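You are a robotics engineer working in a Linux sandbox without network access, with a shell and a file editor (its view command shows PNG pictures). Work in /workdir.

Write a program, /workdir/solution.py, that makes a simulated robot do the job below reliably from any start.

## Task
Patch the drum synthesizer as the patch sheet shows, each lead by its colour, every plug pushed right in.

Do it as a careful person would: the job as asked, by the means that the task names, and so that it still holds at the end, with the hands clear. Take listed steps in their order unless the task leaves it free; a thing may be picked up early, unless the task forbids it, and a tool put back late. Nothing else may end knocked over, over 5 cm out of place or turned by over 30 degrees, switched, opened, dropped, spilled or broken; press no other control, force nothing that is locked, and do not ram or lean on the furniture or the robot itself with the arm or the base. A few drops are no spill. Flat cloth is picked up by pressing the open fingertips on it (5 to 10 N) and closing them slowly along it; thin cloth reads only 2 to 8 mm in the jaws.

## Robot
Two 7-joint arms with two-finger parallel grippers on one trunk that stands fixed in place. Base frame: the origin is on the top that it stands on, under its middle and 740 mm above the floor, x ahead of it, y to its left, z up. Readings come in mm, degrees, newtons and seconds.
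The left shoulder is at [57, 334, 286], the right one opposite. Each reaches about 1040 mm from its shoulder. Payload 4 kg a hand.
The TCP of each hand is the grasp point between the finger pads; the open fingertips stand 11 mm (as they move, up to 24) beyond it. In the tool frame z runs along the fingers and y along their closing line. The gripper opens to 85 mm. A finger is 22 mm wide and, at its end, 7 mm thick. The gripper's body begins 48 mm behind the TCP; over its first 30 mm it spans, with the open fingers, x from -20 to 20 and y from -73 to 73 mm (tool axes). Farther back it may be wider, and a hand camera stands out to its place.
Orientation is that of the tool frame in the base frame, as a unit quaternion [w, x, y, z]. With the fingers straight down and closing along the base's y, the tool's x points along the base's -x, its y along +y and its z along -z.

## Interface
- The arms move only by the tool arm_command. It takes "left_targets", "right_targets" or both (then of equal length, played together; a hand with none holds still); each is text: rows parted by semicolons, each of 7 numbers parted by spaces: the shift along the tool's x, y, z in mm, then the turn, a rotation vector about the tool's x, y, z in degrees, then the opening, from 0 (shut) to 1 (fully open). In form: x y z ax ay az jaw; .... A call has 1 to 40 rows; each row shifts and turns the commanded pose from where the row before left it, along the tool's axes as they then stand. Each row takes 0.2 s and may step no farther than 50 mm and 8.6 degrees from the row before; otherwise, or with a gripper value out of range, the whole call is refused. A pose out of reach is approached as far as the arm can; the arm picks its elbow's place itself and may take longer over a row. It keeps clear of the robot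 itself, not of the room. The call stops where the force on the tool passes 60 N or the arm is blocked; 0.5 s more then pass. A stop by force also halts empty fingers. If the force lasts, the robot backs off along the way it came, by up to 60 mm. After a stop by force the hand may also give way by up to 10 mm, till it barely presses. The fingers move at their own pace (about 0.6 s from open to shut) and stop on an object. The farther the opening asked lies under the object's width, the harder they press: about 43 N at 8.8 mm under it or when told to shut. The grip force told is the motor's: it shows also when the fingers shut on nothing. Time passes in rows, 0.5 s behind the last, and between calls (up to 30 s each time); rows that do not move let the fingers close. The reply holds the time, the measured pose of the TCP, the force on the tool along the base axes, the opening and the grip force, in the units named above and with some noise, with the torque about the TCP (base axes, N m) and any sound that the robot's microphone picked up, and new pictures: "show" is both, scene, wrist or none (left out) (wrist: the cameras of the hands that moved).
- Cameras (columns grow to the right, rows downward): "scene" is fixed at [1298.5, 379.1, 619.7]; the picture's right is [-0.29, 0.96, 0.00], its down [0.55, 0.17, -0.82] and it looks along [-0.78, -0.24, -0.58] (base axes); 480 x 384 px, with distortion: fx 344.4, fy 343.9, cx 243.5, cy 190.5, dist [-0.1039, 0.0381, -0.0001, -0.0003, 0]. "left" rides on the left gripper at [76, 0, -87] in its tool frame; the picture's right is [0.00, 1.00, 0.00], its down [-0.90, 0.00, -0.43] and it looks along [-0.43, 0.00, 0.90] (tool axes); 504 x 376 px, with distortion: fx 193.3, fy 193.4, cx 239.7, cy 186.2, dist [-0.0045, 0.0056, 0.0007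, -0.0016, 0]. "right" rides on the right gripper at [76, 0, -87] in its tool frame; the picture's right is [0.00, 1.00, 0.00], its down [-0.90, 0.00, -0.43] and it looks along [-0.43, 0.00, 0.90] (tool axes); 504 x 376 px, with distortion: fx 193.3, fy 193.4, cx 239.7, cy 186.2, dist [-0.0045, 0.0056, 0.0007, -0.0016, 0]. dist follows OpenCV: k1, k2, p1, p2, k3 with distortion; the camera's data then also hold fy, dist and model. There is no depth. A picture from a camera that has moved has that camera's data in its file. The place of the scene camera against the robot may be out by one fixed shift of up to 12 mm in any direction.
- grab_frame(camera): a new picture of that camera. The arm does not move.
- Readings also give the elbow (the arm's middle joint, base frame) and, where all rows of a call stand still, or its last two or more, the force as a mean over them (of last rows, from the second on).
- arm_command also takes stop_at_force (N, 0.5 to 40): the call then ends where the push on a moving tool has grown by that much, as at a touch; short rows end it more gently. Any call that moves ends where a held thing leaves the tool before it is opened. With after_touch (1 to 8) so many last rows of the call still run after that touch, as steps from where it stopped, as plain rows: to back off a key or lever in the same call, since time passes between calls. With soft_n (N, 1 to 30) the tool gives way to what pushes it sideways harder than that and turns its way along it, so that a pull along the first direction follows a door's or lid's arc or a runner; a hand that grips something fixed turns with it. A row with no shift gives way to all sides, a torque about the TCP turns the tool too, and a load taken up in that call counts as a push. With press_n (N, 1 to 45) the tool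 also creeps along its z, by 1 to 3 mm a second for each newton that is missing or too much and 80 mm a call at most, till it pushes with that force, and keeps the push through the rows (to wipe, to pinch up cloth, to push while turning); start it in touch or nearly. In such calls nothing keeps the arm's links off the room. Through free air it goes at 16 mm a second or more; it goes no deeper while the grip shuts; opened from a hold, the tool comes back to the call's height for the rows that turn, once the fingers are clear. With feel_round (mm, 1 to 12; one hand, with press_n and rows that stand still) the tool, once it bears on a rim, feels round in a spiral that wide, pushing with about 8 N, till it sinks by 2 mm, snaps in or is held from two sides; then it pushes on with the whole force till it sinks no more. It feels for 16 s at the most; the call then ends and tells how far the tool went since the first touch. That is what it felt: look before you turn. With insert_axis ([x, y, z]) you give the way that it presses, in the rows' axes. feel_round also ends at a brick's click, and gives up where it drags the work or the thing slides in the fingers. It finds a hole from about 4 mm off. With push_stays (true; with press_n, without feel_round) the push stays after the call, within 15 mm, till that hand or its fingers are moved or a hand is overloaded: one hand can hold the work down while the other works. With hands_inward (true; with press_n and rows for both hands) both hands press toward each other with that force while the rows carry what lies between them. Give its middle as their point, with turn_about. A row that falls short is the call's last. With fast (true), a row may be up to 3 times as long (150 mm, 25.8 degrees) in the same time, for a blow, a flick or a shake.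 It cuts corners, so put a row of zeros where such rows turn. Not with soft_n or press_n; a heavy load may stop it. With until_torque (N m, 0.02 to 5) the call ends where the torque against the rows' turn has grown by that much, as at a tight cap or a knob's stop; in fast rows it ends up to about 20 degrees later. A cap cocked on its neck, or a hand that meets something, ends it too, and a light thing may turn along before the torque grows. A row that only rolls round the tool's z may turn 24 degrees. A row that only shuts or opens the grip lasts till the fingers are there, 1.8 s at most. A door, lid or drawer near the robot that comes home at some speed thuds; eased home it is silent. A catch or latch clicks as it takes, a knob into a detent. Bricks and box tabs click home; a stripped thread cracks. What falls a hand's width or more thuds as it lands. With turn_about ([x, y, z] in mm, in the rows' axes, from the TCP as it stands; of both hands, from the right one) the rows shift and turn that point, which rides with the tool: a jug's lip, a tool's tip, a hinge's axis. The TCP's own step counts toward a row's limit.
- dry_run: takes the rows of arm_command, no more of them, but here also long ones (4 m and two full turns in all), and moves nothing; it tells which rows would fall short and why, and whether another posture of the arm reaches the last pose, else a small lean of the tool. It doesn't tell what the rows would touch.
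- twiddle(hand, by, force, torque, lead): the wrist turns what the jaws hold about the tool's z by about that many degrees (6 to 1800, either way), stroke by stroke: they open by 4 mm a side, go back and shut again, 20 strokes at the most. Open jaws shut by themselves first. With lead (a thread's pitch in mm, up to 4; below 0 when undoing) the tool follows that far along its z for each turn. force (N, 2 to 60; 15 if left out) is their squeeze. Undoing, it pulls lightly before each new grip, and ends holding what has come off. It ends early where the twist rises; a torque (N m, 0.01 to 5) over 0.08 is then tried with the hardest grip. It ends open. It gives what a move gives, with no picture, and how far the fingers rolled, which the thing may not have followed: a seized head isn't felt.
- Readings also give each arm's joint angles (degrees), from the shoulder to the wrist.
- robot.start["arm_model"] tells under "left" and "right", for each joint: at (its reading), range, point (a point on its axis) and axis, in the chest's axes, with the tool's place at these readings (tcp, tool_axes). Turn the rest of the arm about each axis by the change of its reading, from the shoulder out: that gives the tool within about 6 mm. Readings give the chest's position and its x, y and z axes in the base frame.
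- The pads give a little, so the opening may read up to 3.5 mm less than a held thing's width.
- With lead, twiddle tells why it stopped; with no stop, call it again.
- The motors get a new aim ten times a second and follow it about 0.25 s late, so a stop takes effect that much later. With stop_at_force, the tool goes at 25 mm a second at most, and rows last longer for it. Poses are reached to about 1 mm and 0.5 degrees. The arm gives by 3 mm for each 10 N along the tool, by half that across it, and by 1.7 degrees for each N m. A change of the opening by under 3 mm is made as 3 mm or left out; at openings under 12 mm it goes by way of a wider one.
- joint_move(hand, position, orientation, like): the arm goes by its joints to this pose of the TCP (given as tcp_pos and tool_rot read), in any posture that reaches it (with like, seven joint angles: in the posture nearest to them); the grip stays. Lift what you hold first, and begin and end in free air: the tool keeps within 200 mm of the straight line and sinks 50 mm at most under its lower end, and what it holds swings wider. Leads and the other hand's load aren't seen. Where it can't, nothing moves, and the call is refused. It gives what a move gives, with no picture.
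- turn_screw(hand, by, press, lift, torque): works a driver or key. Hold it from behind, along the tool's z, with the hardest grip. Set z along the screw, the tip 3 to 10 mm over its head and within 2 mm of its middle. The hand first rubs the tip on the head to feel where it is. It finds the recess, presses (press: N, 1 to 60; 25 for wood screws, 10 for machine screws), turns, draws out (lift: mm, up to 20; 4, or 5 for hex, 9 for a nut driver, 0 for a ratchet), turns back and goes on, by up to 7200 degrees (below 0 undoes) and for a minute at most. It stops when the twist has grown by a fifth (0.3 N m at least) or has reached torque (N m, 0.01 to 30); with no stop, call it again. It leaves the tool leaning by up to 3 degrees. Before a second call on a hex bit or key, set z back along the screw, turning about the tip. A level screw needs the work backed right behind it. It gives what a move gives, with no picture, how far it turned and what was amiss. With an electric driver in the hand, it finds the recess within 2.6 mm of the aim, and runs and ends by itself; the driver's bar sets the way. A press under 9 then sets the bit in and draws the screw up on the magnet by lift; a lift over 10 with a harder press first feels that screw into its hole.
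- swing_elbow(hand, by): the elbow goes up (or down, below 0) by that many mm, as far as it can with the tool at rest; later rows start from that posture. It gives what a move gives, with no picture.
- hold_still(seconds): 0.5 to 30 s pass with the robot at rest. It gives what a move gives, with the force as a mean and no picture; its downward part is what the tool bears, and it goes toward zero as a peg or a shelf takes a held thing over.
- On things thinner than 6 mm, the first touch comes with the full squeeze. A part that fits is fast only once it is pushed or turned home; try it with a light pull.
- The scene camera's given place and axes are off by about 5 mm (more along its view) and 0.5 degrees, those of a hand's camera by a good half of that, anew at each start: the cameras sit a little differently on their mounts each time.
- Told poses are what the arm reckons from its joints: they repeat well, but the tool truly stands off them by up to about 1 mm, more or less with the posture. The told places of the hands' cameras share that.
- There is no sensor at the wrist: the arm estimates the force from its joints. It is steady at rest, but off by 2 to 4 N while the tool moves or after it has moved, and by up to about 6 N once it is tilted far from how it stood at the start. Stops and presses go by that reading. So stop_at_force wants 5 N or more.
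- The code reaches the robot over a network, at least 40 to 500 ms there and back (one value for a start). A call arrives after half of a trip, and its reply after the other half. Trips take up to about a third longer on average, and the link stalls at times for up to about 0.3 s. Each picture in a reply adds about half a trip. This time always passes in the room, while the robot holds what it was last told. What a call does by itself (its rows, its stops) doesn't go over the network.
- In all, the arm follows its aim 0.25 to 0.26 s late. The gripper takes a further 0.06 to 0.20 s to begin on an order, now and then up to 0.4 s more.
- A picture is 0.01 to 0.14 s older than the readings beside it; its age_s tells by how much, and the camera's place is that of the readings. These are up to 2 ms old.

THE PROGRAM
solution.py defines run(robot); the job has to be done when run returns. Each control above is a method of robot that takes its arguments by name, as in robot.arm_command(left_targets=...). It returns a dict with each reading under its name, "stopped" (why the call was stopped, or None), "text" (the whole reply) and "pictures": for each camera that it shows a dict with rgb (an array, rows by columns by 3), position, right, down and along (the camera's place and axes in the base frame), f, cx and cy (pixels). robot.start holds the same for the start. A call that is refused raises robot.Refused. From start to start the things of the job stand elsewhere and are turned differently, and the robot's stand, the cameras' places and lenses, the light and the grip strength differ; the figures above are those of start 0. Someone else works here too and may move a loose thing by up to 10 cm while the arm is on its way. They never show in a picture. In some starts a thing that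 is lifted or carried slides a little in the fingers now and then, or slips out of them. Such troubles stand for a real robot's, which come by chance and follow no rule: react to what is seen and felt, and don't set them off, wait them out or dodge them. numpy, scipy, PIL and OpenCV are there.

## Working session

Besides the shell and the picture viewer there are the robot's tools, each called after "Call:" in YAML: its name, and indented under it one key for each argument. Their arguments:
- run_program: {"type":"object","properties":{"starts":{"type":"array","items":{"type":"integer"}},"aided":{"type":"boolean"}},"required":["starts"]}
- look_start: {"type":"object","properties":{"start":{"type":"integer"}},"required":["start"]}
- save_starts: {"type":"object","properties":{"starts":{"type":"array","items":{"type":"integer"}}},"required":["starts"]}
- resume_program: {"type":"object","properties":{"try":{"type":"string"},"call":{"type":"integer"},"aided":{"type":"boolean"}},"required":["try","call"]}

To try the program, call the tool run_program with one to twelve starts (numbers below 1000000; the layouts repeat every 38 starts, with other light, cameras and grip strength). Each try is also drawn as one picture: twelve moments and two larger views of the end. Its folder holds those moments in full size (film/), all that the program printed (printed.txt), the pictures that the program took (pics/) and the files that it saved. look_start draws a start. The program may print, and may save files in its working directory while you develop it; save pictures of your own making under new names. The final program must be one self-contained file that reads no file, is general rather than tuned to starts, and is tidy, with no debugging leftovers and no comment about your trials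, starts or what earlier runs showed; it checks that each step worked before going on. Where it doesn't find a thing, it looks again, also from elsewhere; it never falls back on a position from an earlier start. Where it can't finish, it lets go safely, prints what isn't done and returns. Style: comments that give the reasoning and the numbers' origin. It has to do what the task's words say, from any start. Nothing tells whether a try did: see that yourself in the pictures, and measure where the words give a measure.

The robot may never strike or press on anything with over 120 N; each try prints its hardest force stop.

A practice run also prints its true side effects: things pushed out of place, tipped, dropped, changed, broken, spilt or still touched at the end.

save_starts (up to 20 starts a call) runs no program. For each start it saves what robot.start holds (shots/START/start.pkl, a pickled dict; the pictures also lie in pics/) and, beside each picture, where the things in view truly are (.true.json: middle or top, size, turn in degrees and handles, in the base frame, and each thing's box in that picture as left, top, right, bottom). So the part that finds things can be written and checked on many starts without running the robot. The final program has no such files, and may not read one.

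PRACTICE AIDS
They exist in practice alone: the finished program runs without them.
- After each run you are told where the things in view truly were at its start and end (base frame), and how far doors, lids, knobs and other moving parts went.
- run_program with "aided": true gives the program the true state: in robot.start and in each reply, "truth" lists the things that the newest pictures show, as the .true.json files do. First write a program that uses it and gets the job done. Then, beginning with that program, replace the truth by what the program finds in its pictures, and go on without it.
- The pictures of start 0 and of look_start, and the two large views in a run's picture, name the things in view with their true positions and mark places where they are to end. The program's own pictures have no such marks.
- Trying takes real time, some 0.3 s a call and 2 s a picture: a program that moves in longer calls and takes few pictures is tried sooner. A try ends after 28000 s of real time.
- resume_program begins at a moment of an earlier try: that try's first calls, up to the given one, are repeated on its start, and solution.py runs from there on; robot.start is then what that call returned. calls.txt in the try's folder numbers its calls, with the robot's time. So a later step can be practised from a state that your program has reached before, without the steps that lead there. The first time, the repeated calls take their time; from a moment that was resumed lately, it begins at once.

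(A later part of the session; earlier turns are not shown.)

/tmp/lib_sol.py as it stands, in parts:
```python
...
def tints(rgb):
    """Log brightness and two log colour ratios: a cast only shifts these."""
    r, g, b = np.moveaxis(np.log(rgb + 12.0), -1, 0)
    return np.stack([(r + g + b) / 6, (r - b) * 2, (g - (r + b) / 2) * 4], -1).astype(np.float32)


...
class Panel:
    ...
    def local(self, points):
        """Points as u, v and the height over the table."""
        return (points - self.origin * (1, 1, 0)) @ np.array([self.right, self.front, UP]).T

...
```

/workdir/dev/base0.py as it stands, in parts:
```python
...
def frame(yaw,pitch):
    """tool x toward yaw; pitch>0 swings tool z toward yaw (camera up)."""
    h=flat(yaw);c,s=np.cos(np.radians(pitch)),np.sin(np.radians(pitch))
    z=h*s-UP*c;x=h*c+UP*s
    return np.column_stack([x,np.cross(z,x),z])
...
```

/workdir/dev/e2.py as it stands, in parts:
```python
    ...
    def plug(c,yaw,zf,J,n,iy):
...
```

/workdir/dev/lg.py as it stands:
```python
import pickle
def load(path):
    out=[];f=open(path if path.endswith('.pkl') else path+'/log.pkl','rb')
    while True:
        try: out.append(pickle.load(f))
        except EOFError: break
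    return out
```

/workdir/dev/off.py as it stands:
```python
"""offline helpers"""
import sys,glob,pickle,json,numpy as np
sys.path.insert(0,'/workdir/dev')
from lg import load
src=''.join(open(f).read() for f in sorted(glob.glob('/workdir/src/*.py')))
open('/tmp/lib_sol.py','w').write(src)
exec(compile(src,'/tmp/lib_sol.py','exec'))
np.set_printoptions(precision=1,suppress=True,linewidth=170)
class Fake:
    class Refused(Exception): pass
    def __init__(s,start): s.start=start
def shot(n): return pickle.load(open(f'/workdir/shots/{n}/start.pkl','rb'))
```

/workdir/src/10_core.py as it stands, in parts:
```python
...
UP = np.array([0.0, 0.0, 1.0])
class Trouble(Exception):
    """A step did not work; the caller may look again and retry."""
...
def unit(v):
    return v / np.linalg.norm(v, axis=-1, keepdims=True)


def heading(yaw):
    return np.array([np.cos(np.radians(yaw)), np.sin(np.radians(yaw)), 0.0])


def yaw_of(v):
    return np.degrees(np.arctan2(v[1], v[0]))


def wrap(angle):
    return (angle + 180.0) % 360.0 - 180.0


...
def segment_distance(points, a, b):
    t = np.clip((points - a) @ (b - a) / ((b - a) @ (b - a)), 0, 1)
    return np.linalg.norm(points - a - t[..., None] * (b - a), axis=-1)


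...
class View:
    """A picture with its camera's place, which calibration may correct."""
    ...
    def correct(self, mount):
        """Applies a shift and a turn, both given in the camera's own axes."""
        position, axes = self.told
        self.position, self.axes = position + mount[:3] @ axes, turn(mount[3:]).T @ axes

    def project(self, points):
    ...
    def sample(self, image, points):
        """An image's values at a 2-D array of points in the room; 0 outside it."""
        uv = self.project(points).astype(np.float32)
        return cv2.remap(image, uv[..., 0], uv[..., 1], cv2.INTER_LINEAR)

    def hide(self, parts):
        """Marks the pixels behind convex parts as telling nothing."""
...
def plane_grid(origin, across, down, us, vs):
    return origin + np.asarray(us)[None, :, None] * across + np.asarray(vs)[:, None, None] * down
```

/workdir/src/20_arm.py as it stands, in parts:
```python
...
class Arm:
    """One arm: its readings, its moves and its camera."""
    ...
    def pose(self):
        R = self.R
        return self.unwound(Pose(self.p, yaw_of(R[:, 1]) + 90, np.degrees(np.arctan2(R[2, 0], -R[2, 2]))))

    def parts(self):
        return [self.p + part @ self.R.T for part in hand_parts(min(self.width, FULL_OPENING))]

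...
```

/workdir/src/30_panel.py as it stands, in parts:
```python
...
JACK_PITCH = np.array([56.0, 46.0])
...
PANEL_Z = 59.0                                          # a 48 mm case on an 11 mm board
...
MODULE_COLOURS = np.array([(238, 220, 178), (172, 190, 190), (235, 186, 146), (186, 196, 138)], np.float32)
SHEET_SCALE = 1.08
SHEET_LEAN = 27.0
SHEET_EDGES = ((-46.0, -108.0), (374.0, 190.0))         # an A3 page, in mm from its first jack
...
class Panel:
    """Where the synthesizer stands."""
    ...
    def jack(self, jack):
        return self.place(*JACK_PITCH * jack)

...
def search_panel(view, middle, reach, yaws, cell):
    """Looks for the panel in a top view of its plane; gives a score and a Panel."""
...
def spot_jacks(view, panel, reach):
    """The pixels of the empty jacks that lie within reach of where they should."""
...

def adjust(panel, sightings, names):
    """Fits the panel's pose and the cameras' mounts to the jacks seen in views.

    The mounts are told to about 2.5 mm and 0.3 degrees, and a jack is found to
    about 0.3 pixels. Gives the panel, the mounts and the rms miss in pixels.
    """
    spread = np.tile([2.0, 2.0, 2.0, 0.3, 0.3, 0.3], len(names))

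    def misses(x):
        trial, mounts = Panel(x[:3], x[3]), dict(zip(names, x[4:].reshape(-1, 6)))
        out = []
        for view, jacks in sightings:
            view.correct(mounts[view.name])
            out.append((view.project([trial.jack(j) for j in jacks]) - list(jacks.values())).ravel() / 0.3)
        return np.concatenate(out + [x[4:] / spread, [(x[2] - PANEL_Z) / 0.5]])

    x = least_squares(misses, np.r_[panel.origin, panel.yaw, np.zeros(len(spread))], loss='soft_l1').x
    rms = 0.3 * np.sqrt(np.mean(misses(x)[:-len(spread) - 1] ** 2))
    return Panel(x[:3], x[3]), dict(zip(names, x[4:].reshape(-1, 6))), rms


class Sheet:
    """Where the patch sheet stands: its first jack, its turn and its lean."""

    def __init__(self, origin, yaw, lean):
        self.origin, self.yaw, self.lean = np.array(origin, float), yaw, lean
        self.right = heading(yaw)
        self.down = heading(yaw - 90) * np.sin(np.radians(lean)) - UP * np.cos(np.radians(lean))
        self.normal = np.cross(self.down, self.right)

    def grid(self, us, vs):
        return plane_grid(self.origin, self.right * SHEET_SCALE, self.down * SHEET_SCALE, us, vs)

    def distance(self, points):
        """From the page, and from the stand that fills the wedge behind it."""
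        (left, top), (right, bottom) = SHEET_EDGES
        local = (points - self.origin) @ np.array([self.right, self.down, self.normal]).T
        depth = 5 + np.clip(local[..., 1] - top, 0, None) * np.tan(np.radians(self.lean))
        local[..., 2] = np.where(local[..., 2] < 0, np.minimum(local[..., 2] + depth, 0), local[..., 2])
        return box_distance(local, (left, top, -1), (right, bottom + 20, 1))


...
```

View /workdir/v/a.png

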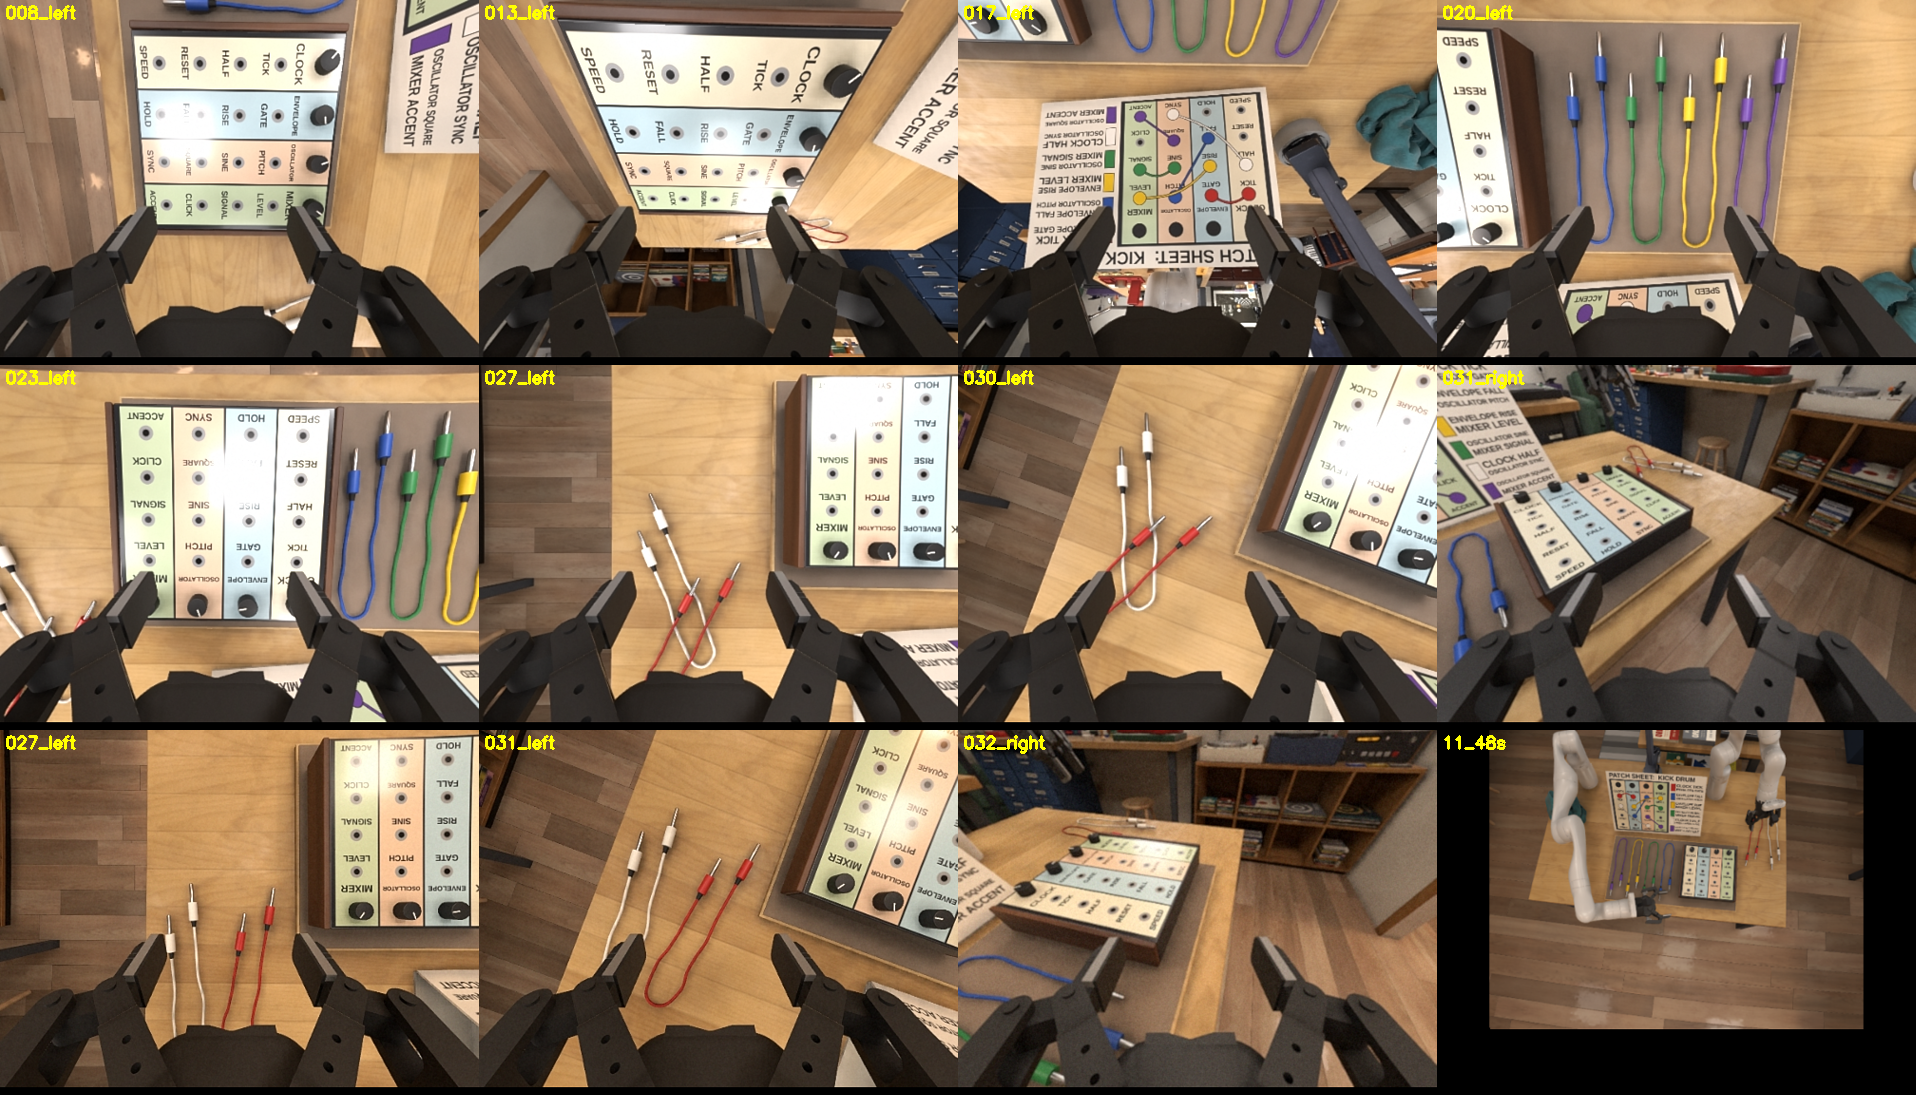

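```bash
cd /workdir && python - <<'E'
s=open('/workdir/src/30_panel.py').read()
a=s.index('def adjust(');b=s.index('class Sheet:')
s=s[:a]+'''def jack_misses(view, panel, jacks):
    """In units of the 0.25 pixels to which a jack is found."""
    return (view.project([panel.jack(j) for j in jacks]) - list(jacks.values())).ravel() / 0.25


def adjust(panel, views, names, reach):
    """Fits the panel's pose and the cameras' mounts to the jacks seen in views.

    Each view may be off a little by itself, since the arm stands off its told
    pose. Gives the panel, the mounts and the rms miss in pixels.
    """
    sightings = [(view, spot_jacks(view, panel, reach)) for view in views]
    sightings = [(view, jacks) for view, jacks in sightings if len(jacks) >= 4]
    if len(sightings) < 2:
        raise Trouble('the jacks were seen in too few pictures')
    spread = np.r_[np.tile(MOUNT_ERROR, len(names)), np.tile(POSTURE_ERROR, len(sightings))]

    def unpack(x):
        errors = x[3:].reshape(-1, 6)
        return Panel((x[0], x[1], PANEL_Z), x[2]), dict(zip(names, errors)), errors[len(names):]

    def misses(x):
        trial, mounts, postures = unpack(x)
        for (view, _), posture in zip(sightings, postures):
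            view.correct(mounts[view.name] + posture)
        return np.concatenate([jack_misses(view, trial, jacks) for view, jacks in sightings] + [x[3:] / spread])

    x = least_squares(misses, np.r_[panel.origin[:2], panel.yaw, spread * 0], loss='soft_l1').x
    return *unpack(x)[:2], 0.25 * np.sqrt(np.mean(misses(x)[:-len(spread)] ** 2))


def register(view, panel, mount):
    """Corrects one view by the jacks that it shows, if it shows enough."""
    jacks = spot_jacks(view, panel, 3.5)

    def misses(posture):
        view.correct(mount + posture)
        return np.r_[jack_misses(view, panel, jacks), posture / POSTURE_ERROR]

    if len(jacks) >= 3:
        view.correct(mount + least_squares(misses, np.zeros(6), loss='soft_l1').x)


def white_balance(views, panel):
    """The gains that give the modules their own colours. Glare only adds light,
    so the darker half of the samples is used."""
    grid = plane_grid(panel.origin, panel.right, panel.front,
                      np.add.outer(np.arange(4) * JACK_PITCH[0], (-15, 15)).ravel(), np.arange(4) * JACK_PITCH[1])
    ratios = np.vstack([(view.sample(view.rgb, grid) / np.repeat(MODULE_COLOURS, 2, 0))
                        [view.sample(view.seen, grid) > 0.5] for view in views])
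    level = ratios.mean(1)
    return (1 / np.median(ratios[level <= np.median(level)], 0)).astype(np.float32)


'''+s[b:]
s=s.replace("SHEET_SCALE = 1.08","MOUNT_ERROR = np.repeat([2.0, 0.3], 3)                  # as the interface tells them\nPOSTURE_ERROR = np.repeat([0.6, 0.12], 3)\nSHEET_SCALE = 1.08").replace("SHEET_LEAN = 27.0","SHEET_LEAN = 29.0")
open('/workdir/src/30_panel.py','w').write(s)
E
cat >> dev/off.py <<'E'
def views_of(run):
    """(view, reply) for each picture of a log, hand hidden"""
    L=load(run);rd=dict(L[0][2]);arms={n:Arm(Fake(L[0][2]),n,rd) for n in ('left','right')};out=[]
    for i,(n,k,r) in enumerate(L):
        if n=='dry_run' or 'refused' in r: continue
        rd.update(r)
        if n=='grab_frame':
            v=View(k['camera'],r['pictures'][k['camera']]);v.call=i;v.truth=r.get('truth');v.rd=dict(rd)
            if k['camera'] in arms: v.hide(arms[k['camera']].parts())
            out.append(v)
    return L[0][2],out
def survey(run,n=None):
    st,V=views_of(run)
    sc,panel=search_panel(View('scene',st['pictures']['scene']),(500,0),600,range(0,360,5),4)
    sc,panel=search_panel(V[0],panel.middle,50,panel.yaw+np.arange(-8,8.1,1),2)
    U=[v for v in V[:n] if v.name!='scene']
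    for reach in (7,3.5): panel,m,rms=adjust(panel,U,['left','right'],reach)
    for name in m:
        W=[v for v in U if v.name==name]
        if not W: continue
        g=white_balance(W,panel)
        for v in V:
            if v.name==name: v.correct(m[name]);v.rgb=v.rgb*g;v.mount=m[name];v.gains=g
    return st,V,panel,m,rms
E
cat > /tmp/a.py <<'E'
import sys;sys.path.insert(0,'dev')
import off
from off import *
for run in ('008_start4','008_start19','008_start10','007_start0','007_start4'):
    for z in (57,58,59,60,61,62):
        off.PANEL_Z=z
        st,V,panel,m,rms=survey('runs/'+run)
        # cost
        c=0
        for v in V:
            j=spot_jacks(v,panel,3.5)
            if len(j)>=4:
                f=lambda p:(v.correct(m[v.name]+p),np.r_[jack_misses(v,panel,j),p/POSTURE_ERROR])[1]
                x=least_squares(f,np.zeros(6),loss='soft_l1').x;c+=((x/POSTURE_ERROR)**2).sum()
        print(run,z,panel.origin,round(panel.yaw,2),m['left'],m['right'],round(rms,3),round(c,1),V[0].gains*100)
E
time python /tmp/a.py
```

```text
008_start4 57 [487.9 114.4  57. ] 44.35 [ 3.1  0.1  6.3  0.  -0.1  0. ] [-1.6  1.4  0.4  0.2  0.3 -0.2] 0.157 13.2 [92.6 86.3 74.7]
008_start4 58 [487.5 114.4  58. ] 44.36 [ 3.4  0.4  5.3  0.  -0.1  0. ] [-1.8  0.8 -0.2  0.2  0.3 -0.2] 0.157 10.5 [92.6 86.3 74.7]
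008_start4 59 [487.2 114.4  59. ] 44.37 [ 3.6  0.7  4.4  0.  -0.1  0. ] [-2.1  0.2 -0.8  0.2  0.3 -0.2] 0.157 8.7 [92.6 86.3 74.7]
008_start4 60 [486.8 114.4  60. ] 44.38 [ 3.9  1.   3.4  0.  -0.1  0. ] [-2.5 -0.4 -1.4  0.3  0.3 -0.2] 0.158 7.6 [92.6 86.3 74.3]
008_start4 61 [486.6 114.3  61. ] 44.39 [ 4.   1.3  2.5  0.1 -0.   0. ] [-2.7 -1.  -2.   0.3  0.3 -0.2] 0.157 7.2 [92.6 86.3 74.3]
008_start4 62 [486.4 114.3  62. ] 44.37 [ 4.1  1.5  1.5  0.  -0.  -0. ] [-2.9 -1.5 -2.7  0.3  0.3 -0.1] 0.162 8.3 [92.6 86.3 74.3]
008_start19 57 [459.6 241.3  57. ] 90.63 [-1.6  0.8  3.1  0.1  0.   0. ] [-0.3  1.9  3.1 -0.2 -0.   0.3] 0.203 14.1 [93.5 95.1 97.2]
008_start19 58 [459.5 241.1  58. ] 90.64 [-1.4  1.   2.2  0.1  0.   0. ] [-0.4  1.3  2.4 -0.2 -0.   0.3] 0.203 9.6 [93.5 95.1 97.2]
008_start19 59 [459.4 240.9  59. ] 90.65 [-1.3  1.3  1.2  0.1  0.  -0. ] [-0.5  0.8  1.7 -0.2 -0.   0.3] 0.203 6.3 [93.5 95.1 97.2]
008_start19 60 [459.2 240.7  60. ] 90.66 [-1.1  1.5  0.3  0.1  0.  -0. ] [-0.6  0.3  1.  -0.2 -0.   0.3] 0.203 4.1 [93.5 95.1 97.2]
008_start19 61 [459.  240.5  61. ] 90.67 [-0.9  1.8 -0.6  0.1  0.  -0. ] [-0.7 -0.2  0.4 -0.2 -0.1  0.3] 0.203 2.8 [93.5 95.1 97.2]
008_start19 62 [458.9 240.3  62. ] 90.69 [-0.8  2.1 -1.5  0.1  0.  -0. ] [-0.9 -0.7 -0.3 -0.2 -0.1  0.3] 0.203 2.3 [93.5 95.1 97.2]
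008_start10 57 [507.9 139.5  57. ] 44.05 [-1.   0.7  6.8 -0.2  0.3  0.2] [-0.  0. -0. -0.  0. -0.] 0.239 13.6 [100.9  96.   86.2]
008_start10 58 [507.7 139.4  58. ] 44.05 [-0.9  0.9  5.8 -0.2  0.3  0.2] [-0. -0. -0. -0. -0.  0.] 0.239 9.5 [100.9  96.   86.4]
008_start10 59 [507.4 139.4  59. ] 44.06 [-0.7  1.1  4.9 -0.2  0.3  0.2] [ 0.  0. -0.  0.  0.  0.] 0.239 6.5 [100.9  96.   86.4]
008_start10 60 [507.2 139.3  60. ] 44.1 [-0.6  1.4  3.9 -0.2  0.3  0.1] [ 0.3  0.7  1.6 -0.3  0.2  0.1] 0.217 4.5 [100.9  96.   86.4]
008_start10 61 [507.  139.3  61. ] 44.11 [-0.4  1.7  3.  -0.2  0.3  0.1] [ 0.1  0.2  1.  -0.3  0.2  0.1] 0.216 3.3 [100.9  96.   86.4]
008_start10 62 [506.7 139.3  62. ] 44.12 [-0.2  2.   2.1 -0.1  0.3  0.1] [-0.1 -0.4  0.4 -0.3  0.2  0.1] 0.216 2.8 [100.9  95.9  86.1]
007_start0 57 [496.4 123.6  57. ] 46.88 [ 0.1 -0.5  2.2 -0.1 -0.   0.5] [-2.4  1.2  3.  -0.1 -0.  -0.1] 0.158 9.1 [105.1 106.7 104. ]
007_start0 58 [496.3 123.6  58. ] 46.88 [ 0.2 -0.4  1.2 -0.1 -0.   0.5] [-2.5  0.6  2.4 -0.1 -0.  -0.1] 0.158 6.3 [105.1 106.7 104. ]
007_start0 59 [496.3 123.5  59. ] 46.88 [ 0.3 -0.2  0.2 -0.1 -0.   0.5] [-2.6 -0.   1.8 -0.1 -0.  -0.1] 0.158 4.2 [105.1 106.7 104. ]
007_start0 60 [496.2 123.5  60. ] 46.88 [ 0.4 -0.1 -0.7 -0.1 -0.   0.5] [-2.7 -0.7  1.2 -0.1 -0.  -0.1] 0.149 3.0 [105.1 106.7 104. ]
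007_start0 61 [496.1 123.5  61. ] 46.88 [ 0.4  0.1 -1.6 -0.1 -0.   0.5] [-2.7 -1.3  0.6 -0.  -0.  -0.1] 0.149 2.0 [105.1 106.7 104. ]
007_start0 62 [496.  123.4  62. ] 46.91 [ 0.4  0.2 -2.6 -0.1 -0.   0.5] [-2.7 -2.   0.1 -0.  -0.  -0.1] 0.149 2.7 [105.1 106.7 104. ]
007_start4 57 [486.7 113.9  57. ] 44.36 [ 4.2  0.2  6.3  0.  -0.1 -0. ] [-0.  0.  0.  0. -0.  0.] 0.176 7.9 [93.4 90.9 83.7]
007_start4 58 [486.6 113.9  58. ] 44.35 [ 4.2  0.3  5.3  0.  -0.1  0. ] [-0. -0. -0.  0.  0.  0.] 0.176 14.4 [93.3 90.5 83.5]
007_start4 59 [486.6 113.9  59. ] 44.35 [ 4.3  0.5  4.4  0.  -0.1  0. ] [ 0.  0.  0.  0. -0. -0.] 0.176 9.4 [93.3 89.7 83. ]
007_start4 60 [486.5 113.8  60. ] 44.35 [ 4.3  0.7  3.4  0.  -0.1 -0. ] [ 0. -0. -0.  0.  0. -0.] 0.176 6.0 [93.3 89.  82.9]
007_start4 61 [486.4 113.9  61. ] 44.34 [ 4.5  1.2  2.4  0.1 -0.1 -0. ] [ 0.  0.  0.  0.  0. -0.] 0.158 3.5 [93.3 89.  83. ]
007_start4 62 [486.4 113.8  62. ] 44.37 [ 4.5  1.4  1.5  0.1 -0.1 -0. ] [ 0. -0. -0. -0. -0. -0.] 0.158 4.2 [93.3 89.  83. ]
real	1m24.042s
user	1m57.313s
sys	0m0.396s
```

```bash
cd /workdir && sed -i 's/^PANEL_Z = 59.0   \(.*\)# a 48 mm case/PANEL_Z = 61.0   \1# a 50 mm case/' src/30_panel.py && grep -n "^PANEL_Z" src/30_panel.py && cat > /tmp/a.py <<'E'
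import sys;sys.path.insert(0,'dev')
import off
from off import *
rows=[]
for run in ('008_start4','008_start19','008_start10','007_start0'):
    st,V,panel,m,rms=survey('runs/'+run)
    pickle.dump((st,[(v.name,v.lens,v.rgb,v.seen,v.mount,v.truth) for v in V],panel.origin,panel.yaw),open(f'/tmp/{run}.pkl','wb'))
    row=[]
    for v in V:
        if v.name!='left': continue
        for t in v.truth:
            if 'plug' not in t['name']: continue
            c=np.array(t['centre']);a=heading(t['yaw']-90)
            if np.linalg.norm(v.position-c)>290: continue
            g=plane_grid(c,np.cross(a,UP),-a,np.arange(-15,15.1,.25),np.arange(-45,50.1,.25))
            if v.sample(v.seen,g).min()<1: continue
            im=v.sample(v.rgb,g)
            for k in (-34,-6,-4,0,24,34): im[int((k+45)*4),:12]=(0,255,255)
            row.append(im)
    row=row[:15]+[row[0]*0]*(15-len(row[:15]));rows.append(np.hstack(row))
cv2.imwrite('v/a.png',np.vstack(rows)[:,:,::-1].clip(0,255).astype(np.uint8))
E
time python /tmp/a.py
```

```text
12:PANEL_Z = 61.0                                          # a 50 mm case on an 11 mm board
real	0m11.196s
user	0m15.214s
sys	0m0.276s
```

View /workdir/v/a.png

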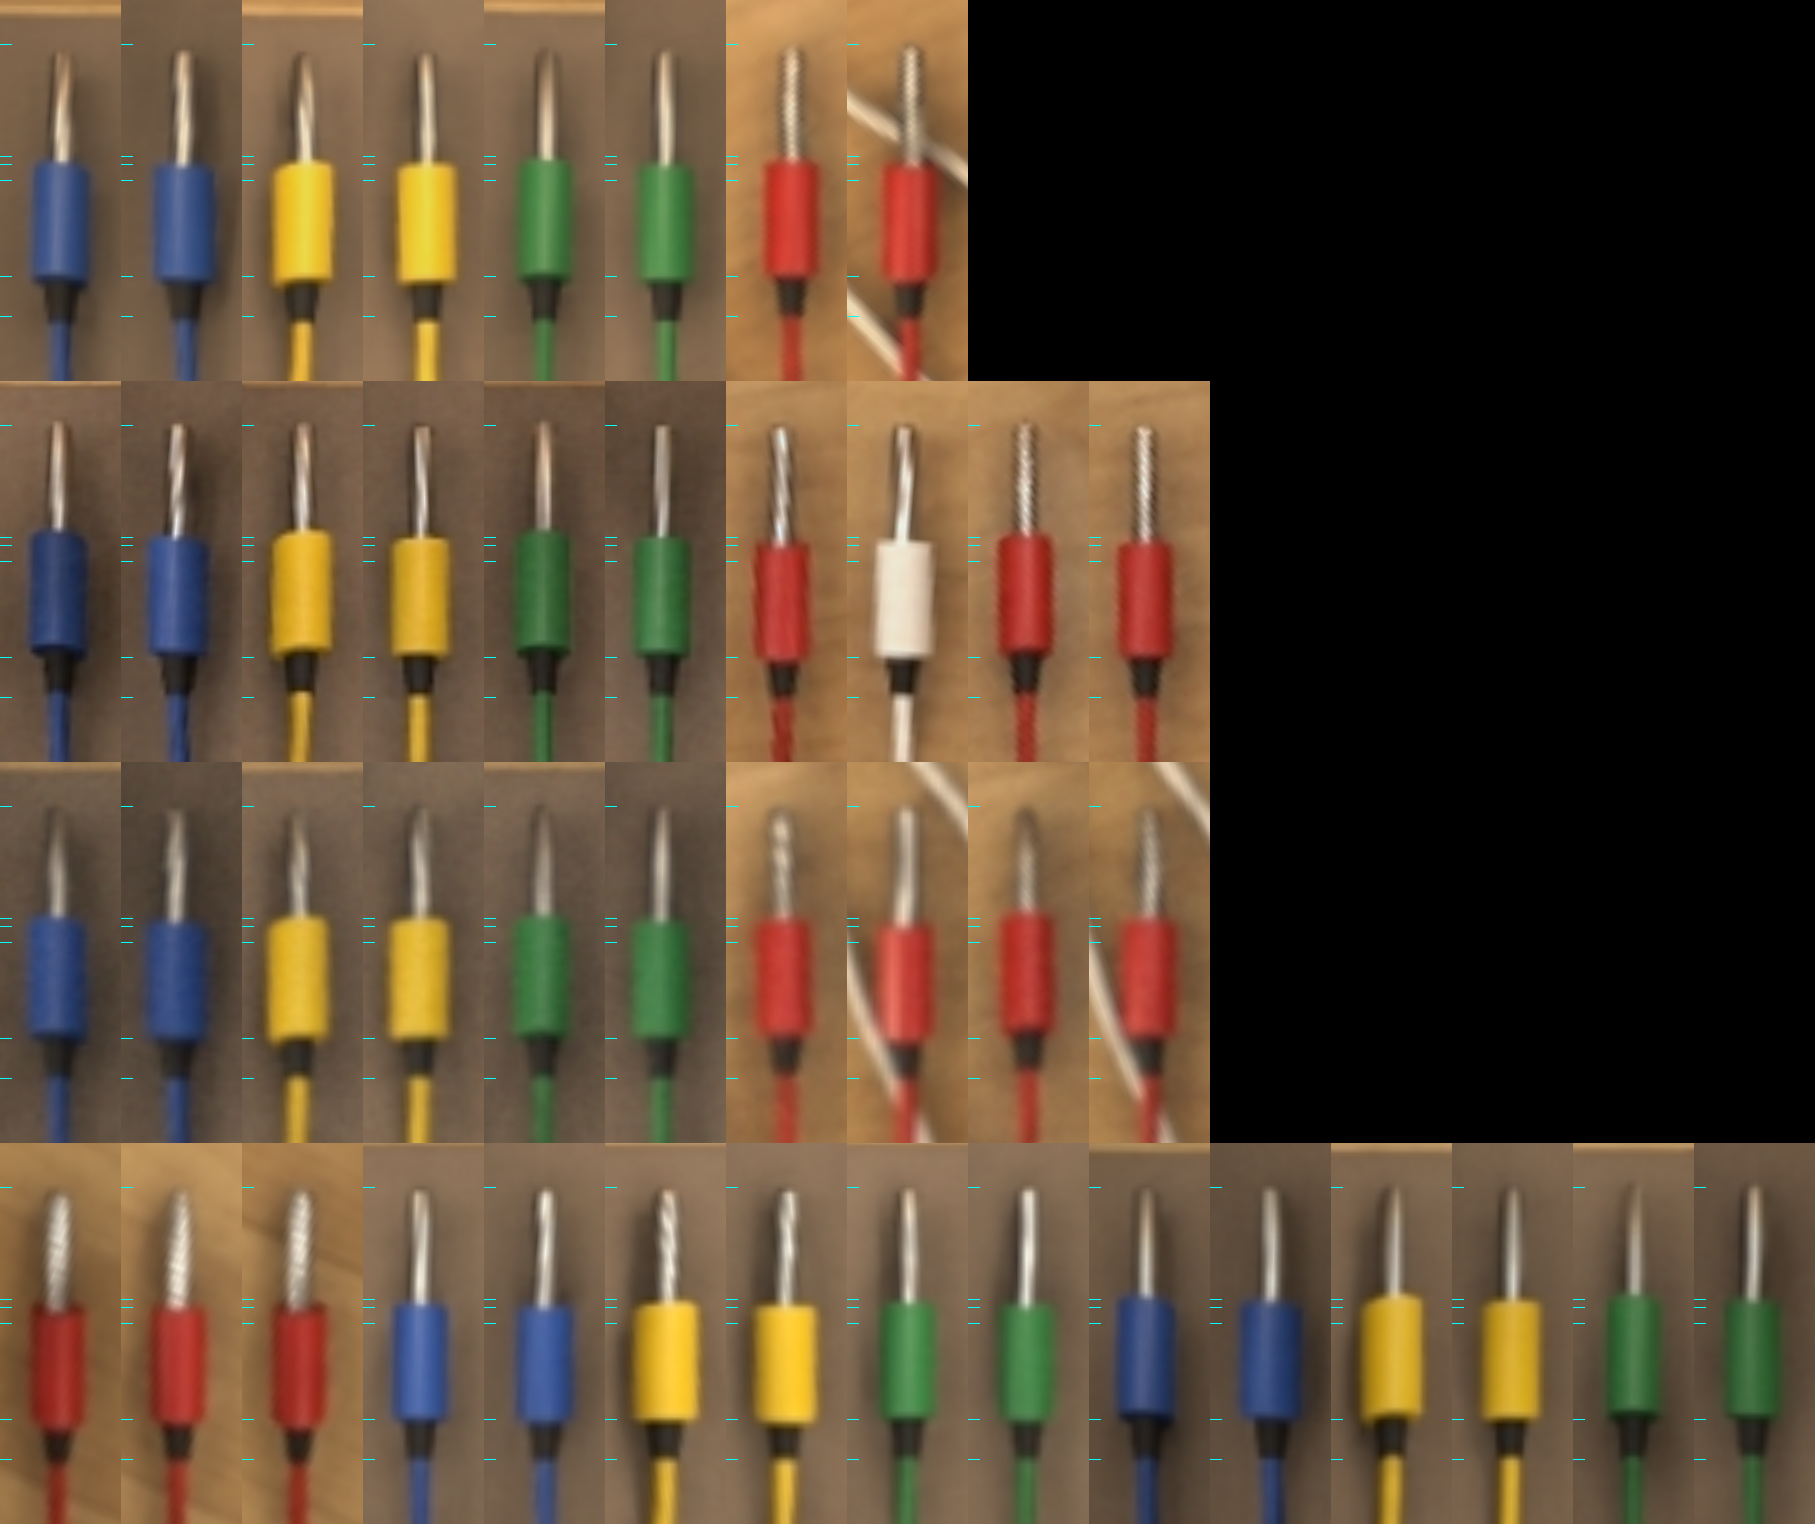

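```bash
cd /workdir && cat > src/40_leads.py <<'E'


# ---------------------------------------------------------------------------
# The leads. A plug is a chrome pin, a coloured barrel and a black strain
# relief; sizes and colours were measured in calibrated, balanced pictures.
# ---------------------------------------------------------------------------

PIN, BARREL, RELIEF = 30.0, 28.0, 10.0
PIN_RADIUS, RADIUS = 3.1, 7.0
LEAD_COLOURS = {'red': (200, 45, 40), 'blue': (50, 80, 150), 'yellow': (240, 195, 45),
                'green': (55, 125, 55), 'purple': (110, 55, 150), 'white': (235, 228, 212)}
WOOD, DARK_WOOD, BOARD_COLOUR = (180, 135, 80), (90, 50, 30), (120, 97, 78)


class Plug(namedtuple('Plug', 'middle axis')):
    """The middle of the barrel and the direction of the pin."""

    @property
    def tip(self):
        return self.middle + self.axis * (BARREL / 2 + PIN)

    @property
    def tail(self):
        return self.middle - self.axis * (BARREL / 2 + RELIEF)

    def in_tool(self, p, R):
        return Plug((self.middle - p) @ R, self.axis @ R)

    def in_base(self, p, R):
        return Plug(p + R @ self.middle, R @ self.axis)

    def distance(self, points):
        end = self.axis * (BARREL / 2 - RADIUS / 2)
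        return np.minimum(segment_distance(points, self.middle - end, self.middle + end) - RADIUS,
                          segment_distance(points, self.tail, self.tip) - PIN_RADIUS)


def hue(rgb):
    """Two log colour ratios, which shade hardly changes."""
    return tints(np.asarray(rgb, np.float32))[..., 1:] / np.float32((2, 3))


def ramp(value, none, full):
    return np.clip((value - none) / (full - none), 0, 1)


def colourness(rgb, colour):
    """From 0 to 1, how much nearer each pixel is to a lead's colour than to any other."""
    rivals = [value for name, value in LEAD_COLOURS.items() if name != colour] + [WOOD, DARK_WOOD]
    if colour != 'white':
        rivals += [BOARD_COLOUR, *MODULE_COLOURS]
    hues = hue(rgb)
    own, *others = [np.linalg.norm(hues - hue(value), axis=-1) for value in [LEAD_COLOURS[colour]] + rivals]
    share = ramp(np.min(others, 0) - own, -0.3, 0.3)
    return share * ramp(rgb.mean(-1), 90, 160) if colour == 'white' else share


def plug_evidence(view, layers, middles, axes):
    """How well a picture bears out each of many plug poses, from about -1 to 1.

    Pairs of points just inside and outside the outline should differ, the
    barrel should have its colour and the relief should be dark. What is hidden
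    counts for nothing.
    """
    sight = middles - view.position
    pixel = np.linalg.norm(sight, axis=1)[:, None, None] / view.lens['f']
    sight = unit(sight)
    side = unit(np.cross(axes, sight))
    ahead = np.cross(sight, side)                       # along the axis as the picture shows it
    bulge = np.cross(axes, side) * np.sign(np.sum(np.cross(axes, side) * ahead, 1))[:, None]

    def at(along, across, round_end=0.0):
        along, across, round_end = (a.ravel()[:, None] for a in np.broadcast_arrays(along, across, round_end))
        return (middles[:, None] + along * axes[:, None] + across * side[:, None] + round_end * bulge[:, None])

    def edge(points, outward):
        inner, outer = (view.sample(layers, points + outward * pixel * k) for k in (-0.9, 0.9))
        step = np.linalg.norm(inner[..., :3] - outer[..., :3], axis=-1)
        return step / (step + 35), inner[..., 3], inner[..., 4] * outer[..., 4]

    half, both = BARREL / 2, np.array([[-1.0], [1.0]])
    total = 0.0
    for sign in (-1, 1):
        outward = sign * side[:, None]
        step, own, seen = edge(at(np.linspace(2 - half, half - 2, 9), sign * RADIUS), outward)
        total += 0.5 * np.mean((step * (0.3 + own) - 0.25) * seen, 1)
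        step, _, seen = edge(at(half + np.linspace(3, PIN - 3, 9), sign * PIN_RADIUS), outward)
        total += 0.3 * np.mean((step - 0.2) * seen, 1)
        across = np.array([-5.5, -4.0, -2.0, 2.0, 4.0, 5.5])
        step, own, seen = edge(at(sign * half, across, sign * np.sqrt(RADIUS ** 2 - across ** 2)),
                               sign * ahead[:, None])
        total += 0.4 * np.mean((step * (0.3 + own) - 0.25) * seen, 1)
    fill = view.sample(layers, at(np.linspace(3 - half, half - 3, 6), both * 3.5))
    total += 0.4 * np.mean((fill[..., 3] - 0.6) * fill[..., 4], 1)
    relief = view.sample(layers, at(-half - np.linspace(4, RELIEF - 2, 3), both * 1.0))
    return total + 0.4 * np.mean((ramp(relief[..., :3].max(-1), 120, 60) - 0.6) * relief[..., 4], 1)


def fit_plug(views, colour, guess, frame, spread):
    """The plug near a guess that the views bear out best, and the evidence in each.

    frame holds three directions: along the guess, and two across it. spread
    tells how far the guess may be off along them (mm), and how far it may point
    off toward the last two (degrees). Ever narrower clouds of poses are tried,
    each drawn round the best tenth of the one before.
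    """
    layers = [np.dstack([view.rgb, colourness(view.rgb, colour), view.seen]) for view in views]
    spread, random = np.array(spread, float), np.random.default_rng(0)

    def plugs(x):
        return guess.middle + x[:, :3] @ frame, unit(guess.axis + np.radians(x[:, 3:]) @ frame[1:])

    def evidence(x):
        return np.array([plug_evidence(view, layer, *plugs(x)) for view, layer in zip(views, layers)])

    mean, cover = np.zeros(5), np.diag(spread ** 2)
    for count in (1500, 600, 400, 300, 300, 200, 200, 200, 200):
        x = random.multivariate_normal(mean, cover, count)
        scores = evidence(x).sum(0) - 0.01 * np.sum((x / spread) ** 2, 1)
        best = x[np.argsort(scores)[-30:]]
        mean, cover = best.mean(0), 1.3 * np.cov(best.T) + 0.1 * cover
    middles, axes = plugs(mean[None])
    return Plug(middles[0], axes[0]), evidence(mean[None])[:, 0]


def level_frame(plug):
    """Along a plug, level across it, and up across it."""
    side = unit(np.cross(UP, plug.axis))
    return np.array([plug.axis, side, np.cross(plug.axis, side)])


def search_plugs(view, colour, ground):
    """The likeliest lying plugs of a colour in a top view, laid on the ground's heights."""
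    cell = 2.0
    span = np.arange(-170, 171) * cell
    grid = plane_grid(view.position * (1, 1, 0), heading(0), heading(90), span, span)
    grid[..., 2] = ground(grid) + RADIUS
    seen = view.sample(view.seen, grid)
    own = view.sample(colourness(view.rgb, colour), grid) * seen
    dark = view.sample(ramp(view.rgb.max(2), 120, 60), grid) * seen
    offsets = plane_grid(np.zeros(3), heading(0), heading(90), *[np.arange(-22, 23) * cell] * 2)

    def area(yaw, first, last, inner, outer):
        along, across = offsets @ heading(yaw), np.abs(offsets @ heading(yaw + 90))
        mask = (along >= first) & (along <= last) & (across >= inner) & (across <= outer)
        return mask.astype(np.float32) / mask.sum()

    yaws, half, scores = np.arange(0, 360, 10), BARREL / 2, []
    for yaw in yaws:
        barrel = area(yaw, 2 - half, half - 2, 0, RADIUS - 1.5)
        flanks = area(yaw, -half, half, RADIUS + 2, RADIUS + 7)
        relief = area(yaw, -half - RELIEF + 1, -half - 2, 0, 2.5)
        pin = area(yaw, half + 2, half + 20, 0, 2.5)
        cord = area(yaw, -half - RELIEF - 16, -half - RELIEF - 2, 0, 2)
        scores.append(cv2.filter2D(own, -1, barrel - 0.7 * flanks - 0.3 * relief + 0.3 * cord)
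                      + cv2.filter2D(dark, -1, 0.5 * relief - 0.25 * pin - 0.25 * flanks))
    score, direction = np.max(scores, 0), yaws[np.argmax(scores, 0)]
    peaks = np.argwhere((score == cv2.dilate(score, np.ones((7, 7)))) & (score > 0.6))
    peaks = sorted(map(tuple, peaks), key=lambda cell: -score[cell])[:6]
    return [Plug(grid[cell], heading(direction[cell])) for cell in peaks], [score[c] for c in peaks]
E
cat > /tmp/a.py <<'E'
import sys,time;sys.path.insert(0,'dev')
import off
from off import *
for run in ('008_start4','008_start19','008_start10'):
    st,W,o,yaw=pickle.load(open(f'/tmp/{run}.pkl','rb'));panel=Panel(o,yaw)
    def ground(g):
        q=panel.local(g);u,v=q[...,0],q[...,1]
        return np.select([(abs(u-84)<126)&(abs(v-49)<121),(u>-375)&(u<235)&(v>-105)&(v<195)],[61,11],0)
    T={}
    for w in W:
        for t in w[5]:
            if 'plug' in t['name']: T[tuple(t['centre'])]=Plug(np.array(t['centre'])-10*heading(t['yaw']-90),heading(t['yaw']-90))
    for i,cols in ((3,('blue','green','yellow','purple','white')),(5,('red','white','yellow')),(6,('red','white'))):
        name,lens,rgb,seen,mount,truth=W[i];v=View(name,lens);v.rgb=rgb;v.seen=seen;v.correct(mount)
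        for c in cols:
            t0=time.time();P,S=search_plugs(v,c,ground);t1=time.time();out=''
            for p,s in zip(P,S):
                f,e=fit_plug([v],c,p,level_frame(p),(2,2,1,5,2))
                t=min(T.values(),key=lambda t:np.linalg.norm(t.middle-f.middle))
                d=level_frame(t)@(f.middle-t.middle)
                out+=f' | {s:.2f} {e[0]:.2f} '+(f'{d} {wrap(yaw_of(f.axis)-yaw_of(t.axis)):.1f}' if np.linalg.norm(d)<15 else f'false{panel.local(f.middle)[:2].round()}')
            print(run[4:],i,c,f'{t1-t0:.1f} {time.time()-t1:.1f}',out)
E
time python /tmp/a.py
```

```text
start4 3 blue 0.5 0.5  | 1.16 0.92 [-0.9 -0.1 -0.8] 1.3 | 1.10 0.76 [-2.1  0.6 -0.9] 1.0 | 0.88 -0.11 false[-90.  62.] | 0.86 -0.09 false[-129.  106.] | 0.61 -0.59 false[-93. 138.]
start4 3 green 0.5 0.4  | 1.21 0.71 [ 0.  -0.  -0.7] 2.6 | 1.18 0.68 [ 1.7  0.1 -0.5] 0.5 | 0.87 -0.21 false[-163.   62.] | 0.79 -0.22 false[-201.  106.]
start4 3 yellow 0.4 0.4  | 1.54 1.50 [-0.2 -0.1 -0.9] 0.3 | 1.49 1.52 [-1.7 -1.1 -0.9] 2.6 | 1.03 0.04 false[-278.  106.] | 1.01 0.10 false[-232.   61.]
start4 3 purple 0.4 0.4  | 1.19 0.82 false[-350.  148.] | 1.16 0.70 false[-311.  100.] | 0.88 -0.16 false[-347.  107.] | 0.78 -0.13 false[-306.   62.]
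start4 3 white 0.4 0.5  | 1.33 0.55 false[ 45. -20.] | 1.17 0.76 false[115. -94.] | 1.12 1.24 false[ 92. -85.] | 1.12 0.85 false[ 32. -51.] | 1.10 0.14 false[ 54. -65.] | 1.07 1.29 false[ 96. -88.]
start4 5 red 0.4 0.4  | 1.36 0.83 [-0.8 -1.2 -0.8] 2.7 | 1.11 0.64 [-1.5 -0.2 -1.5] 0.7 | 0.76 -0.16 false[ 308. -148.] | 0.69 -0.17 false[ 372. -171.]
start4 5 white 0.4 0.5  | 1.68 1.85 [-0.3  0.  -0.4] 1.6 | 1.63 1.75 [ 0.6 -1.  -0.8] 1.6 | 1.12 0.19 false[ 401. -102.] | 1.12 0.79 false[ 51. -31.] | 1.10 0.41 false[376. -42.] | 1.09 0.69 false[ 32. -26.]
start4 5 yellow 0.4 0.0 
start4 6 red 0.4 0.4  | 1.42 1.09 [ 0.3 -1.3 -1.1] 2.0 | 1.32 0.81 [ 0.  -0.5 -1.9] 1.9 | 0.84 -0.12 false[ 307. -147.] | 0.79 -0.12 false[ 368. -173.]
start4 6 white 0.4 0.5  | 1.65 1.51 [ 0.6  0.  -1.2] 1.1 | 1.63 1.34 [-0.1 -1.1 -0.7] 1.7 | 1.23 1.15 false[ 55. -23.] | 1.22 0.74 false[ 48. -62.] | 1.15 0.41 false[68. 16.] | 1.13 0.42 false[392. -99.]
start19 3 blue 0.4 0.5  | 1.29 0.85 [ 4.2  0.9 -0.4] 1.7 | 1.28 1.10 [ 1.1  1.5 -1.2] 0.0 | 0.94 0.14 false[-92.  62.] | 0.88 0.13 false[-129.  106.] | 0.67 -0.34 false[-106.   70.] | 0.65 -0.34 false[-130.  182.]
start19 3 green 0.4 0.4  | 1.18 0.62 [ 1.8  0.8 -0.6] 0.2 | 1.16 0.79 [ 2.2  1.2 -0.6] 0.7 | 0.87 -0.17 false[-159.   62.] | 0.79 -0.13 false[-196.  107.]
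start19 3 yellow 0.4 0.4  | 1.52 1.56 [ 2.9  0.1 -0.6] 1.0 | 1.41 1.52 [ 0.2  0.7 -1.4] 1.5 | 0.97 0.07 false[-278.  109.] | 0.96 0.06 false[-233.   61.]
start19 3 purple 0.4 0.6  | 1.40 1.12 false[-351.  147.] | 1.39 1.08 false[-312.  101.] | 1.08 0.41 false[ -81. -195.] | 1.04 0.60 false[ -90. -179.] | 1.03 -0.03 false[-353.  108.] | 0.94 -0.08 false[-315.   63.]
start19 3 white 0.4 0.5  | 1.26 0.52 false[-439. -248.] | 1.23 0.95 false[ -72. -184.] | 1.21 0.98 false[ 51. -21.] | 1.19 0.98 false[-101. -149.] | 1.17 1.35 false[ 91. -84.] | 1.17 0.90 false[ 31. -48.]
start19 5 red 0.4 0.4  | 1.36 1.19 [ 1.   0.8 -0.8] 1.9 | 1.29 0.99 [-0.   1.2 -0.8] 1.7 | 0.94 -0.00 false[277. -95.] | 0.91 -0.07 false[ 321. -134.]
start19 5 white 0.4 0.5  | 1.56 2.03 [ 0.4  1.2 -0.3] 0.9 | 1.53 1.95 [ 0.4  1.6 -0.8] 2.5 | 1.32 0.78 false[-12. 178.] | 1.31 0.90 false[ 23. 180.] | 1.16 0.32 false[386. -89.] | 1.16 0.53 false[ 412. -137.]
start19 5 yellow 0.4 0.0 
start19 6 red 0.4 0.4  | 1.36 1.12 [ 0.1  1.  -1. ] -1.5 | 1.34 1.24 [ 1.8  0.6 -1. ] -1.5 | 0.90 -0.11 false[ 321. -133.] | 0.89 -0.14 false[276. -93.]
start19 6 white 0.4 0.5  | 1.63 1.96 [ 0.8  2.  -0.8] 0.2 | 1.62 1.67 [ 1.7  1.8 -1.7] 0.3 | 1.27 0.80 false[157. 172.] | 1.24 0.56 false[ 412. -136.] | 1.22 0.12 false[380. -88.] | 1.20 1.00 false[ 53. -23.]
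start10 3 blue 0.4 0.6  | 1.25 1.10 [ 0.2  1.6 -1. ] -1.1 | 1.22 0.89 [ 2.7  1.  -0.8] 0.8 | 0.86 0.03 false[-92.  61.] | 0.82 0.01 false[-129.  107.] | 0.63 -0.40 false[-103.   68.] | 0.62 -0.43 false[-135.  184.]
start10 3 green 0.4 0.4  | 1.21 0.67 [ 3.3  0.4 -0.6] 0.1 | 1.19 0.71 [ 1.5  1.1 -0.7] -0.0 | 0.82 -0.25 false[-164.   62.] | 0.74 -0.22 false[-203.  106.]
start10 3 yellow 0.4 0.4  | 1.43 1.40 [ 1.2  0.8 -1.2] 0.4 | 1.37 1.33 [ 0.1  0.8 -1.5] -0.8 | 0.90 0.04 false[-269.  106.] | 0.88 -0.07 false[-232.   61.]
start10 3 purple 0.4 0.5  | 1.32 0.90 false[-350.  148.] | 1.22 0.84 false[-312.  101.] | 0.86 -0.11 false[-345.  107.] | 0.84 -0.14 false[-306.   62.] | 0.61 -0.42 false[-343.  184.]
start10 3 white 0.4 0.5  | 1.33 0.62 false[ 45. -20.] | 1.12 0.81 false[ 32. -50.] | 1.11 1.07 false[ 27. 179.] | 1.10 1.14 false[ 90. -84.] | 1.09 0.89 false[ 10. -30.] | 1.08 0.60 false[ 19. -86.]
start10 5 red 0.4 0.4  | 1.22 0.79 [ 1.2  0.3 -0.9] 1.5 | 0.95 0.42 [ 0.3  0.8 -0.4] 0.6 | 0.71 -0.34 false[273. -87.] | 0.69 -0.21 false[ 326. -128.]
start10 5 white 0.4 0.5  | 1.71 1.65 [ 2.9  0.2 -0.9] 1.7 | 1.60 1.80 [ 2.3  0.3 -0.6] 1.4 | 1.24 0.45 false[353.  31.] | 1.20 0.41 false[366. -20.] | 1.14 0.77 false[   9. -181.] | 1.12 0.69 false[ 33. -26.]
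start10 5 yellow 0.4 0.0 
start10 6 red 0.4 0.4  | 1.27 0.69 [ 3.6 -0.  -0.6] 0.5 | 1.12 0.58 [ 1.8  0.4 -0.6] 1.5 | 0.76 -0.32 false[268. -86.] | 0.73 -0.20 false[ 325. -126.]
start10 6 white 0.4 0.5  | 1.73 1.56 [ 1.8 -0.3 -0.3] 0.2 | 1.71 1.49 [ 1.9  0.1 -0.5] 0.4 | 1.29 0.49 false[352.  31.] | 1.22 1.07 false[ 54. -23.] | 1.21 0.51 false[366. -20.] | 1.15 0.62 false[155. -62.]
real	0m24.725s
user	0m24.479s
sys	0m0.392s
```

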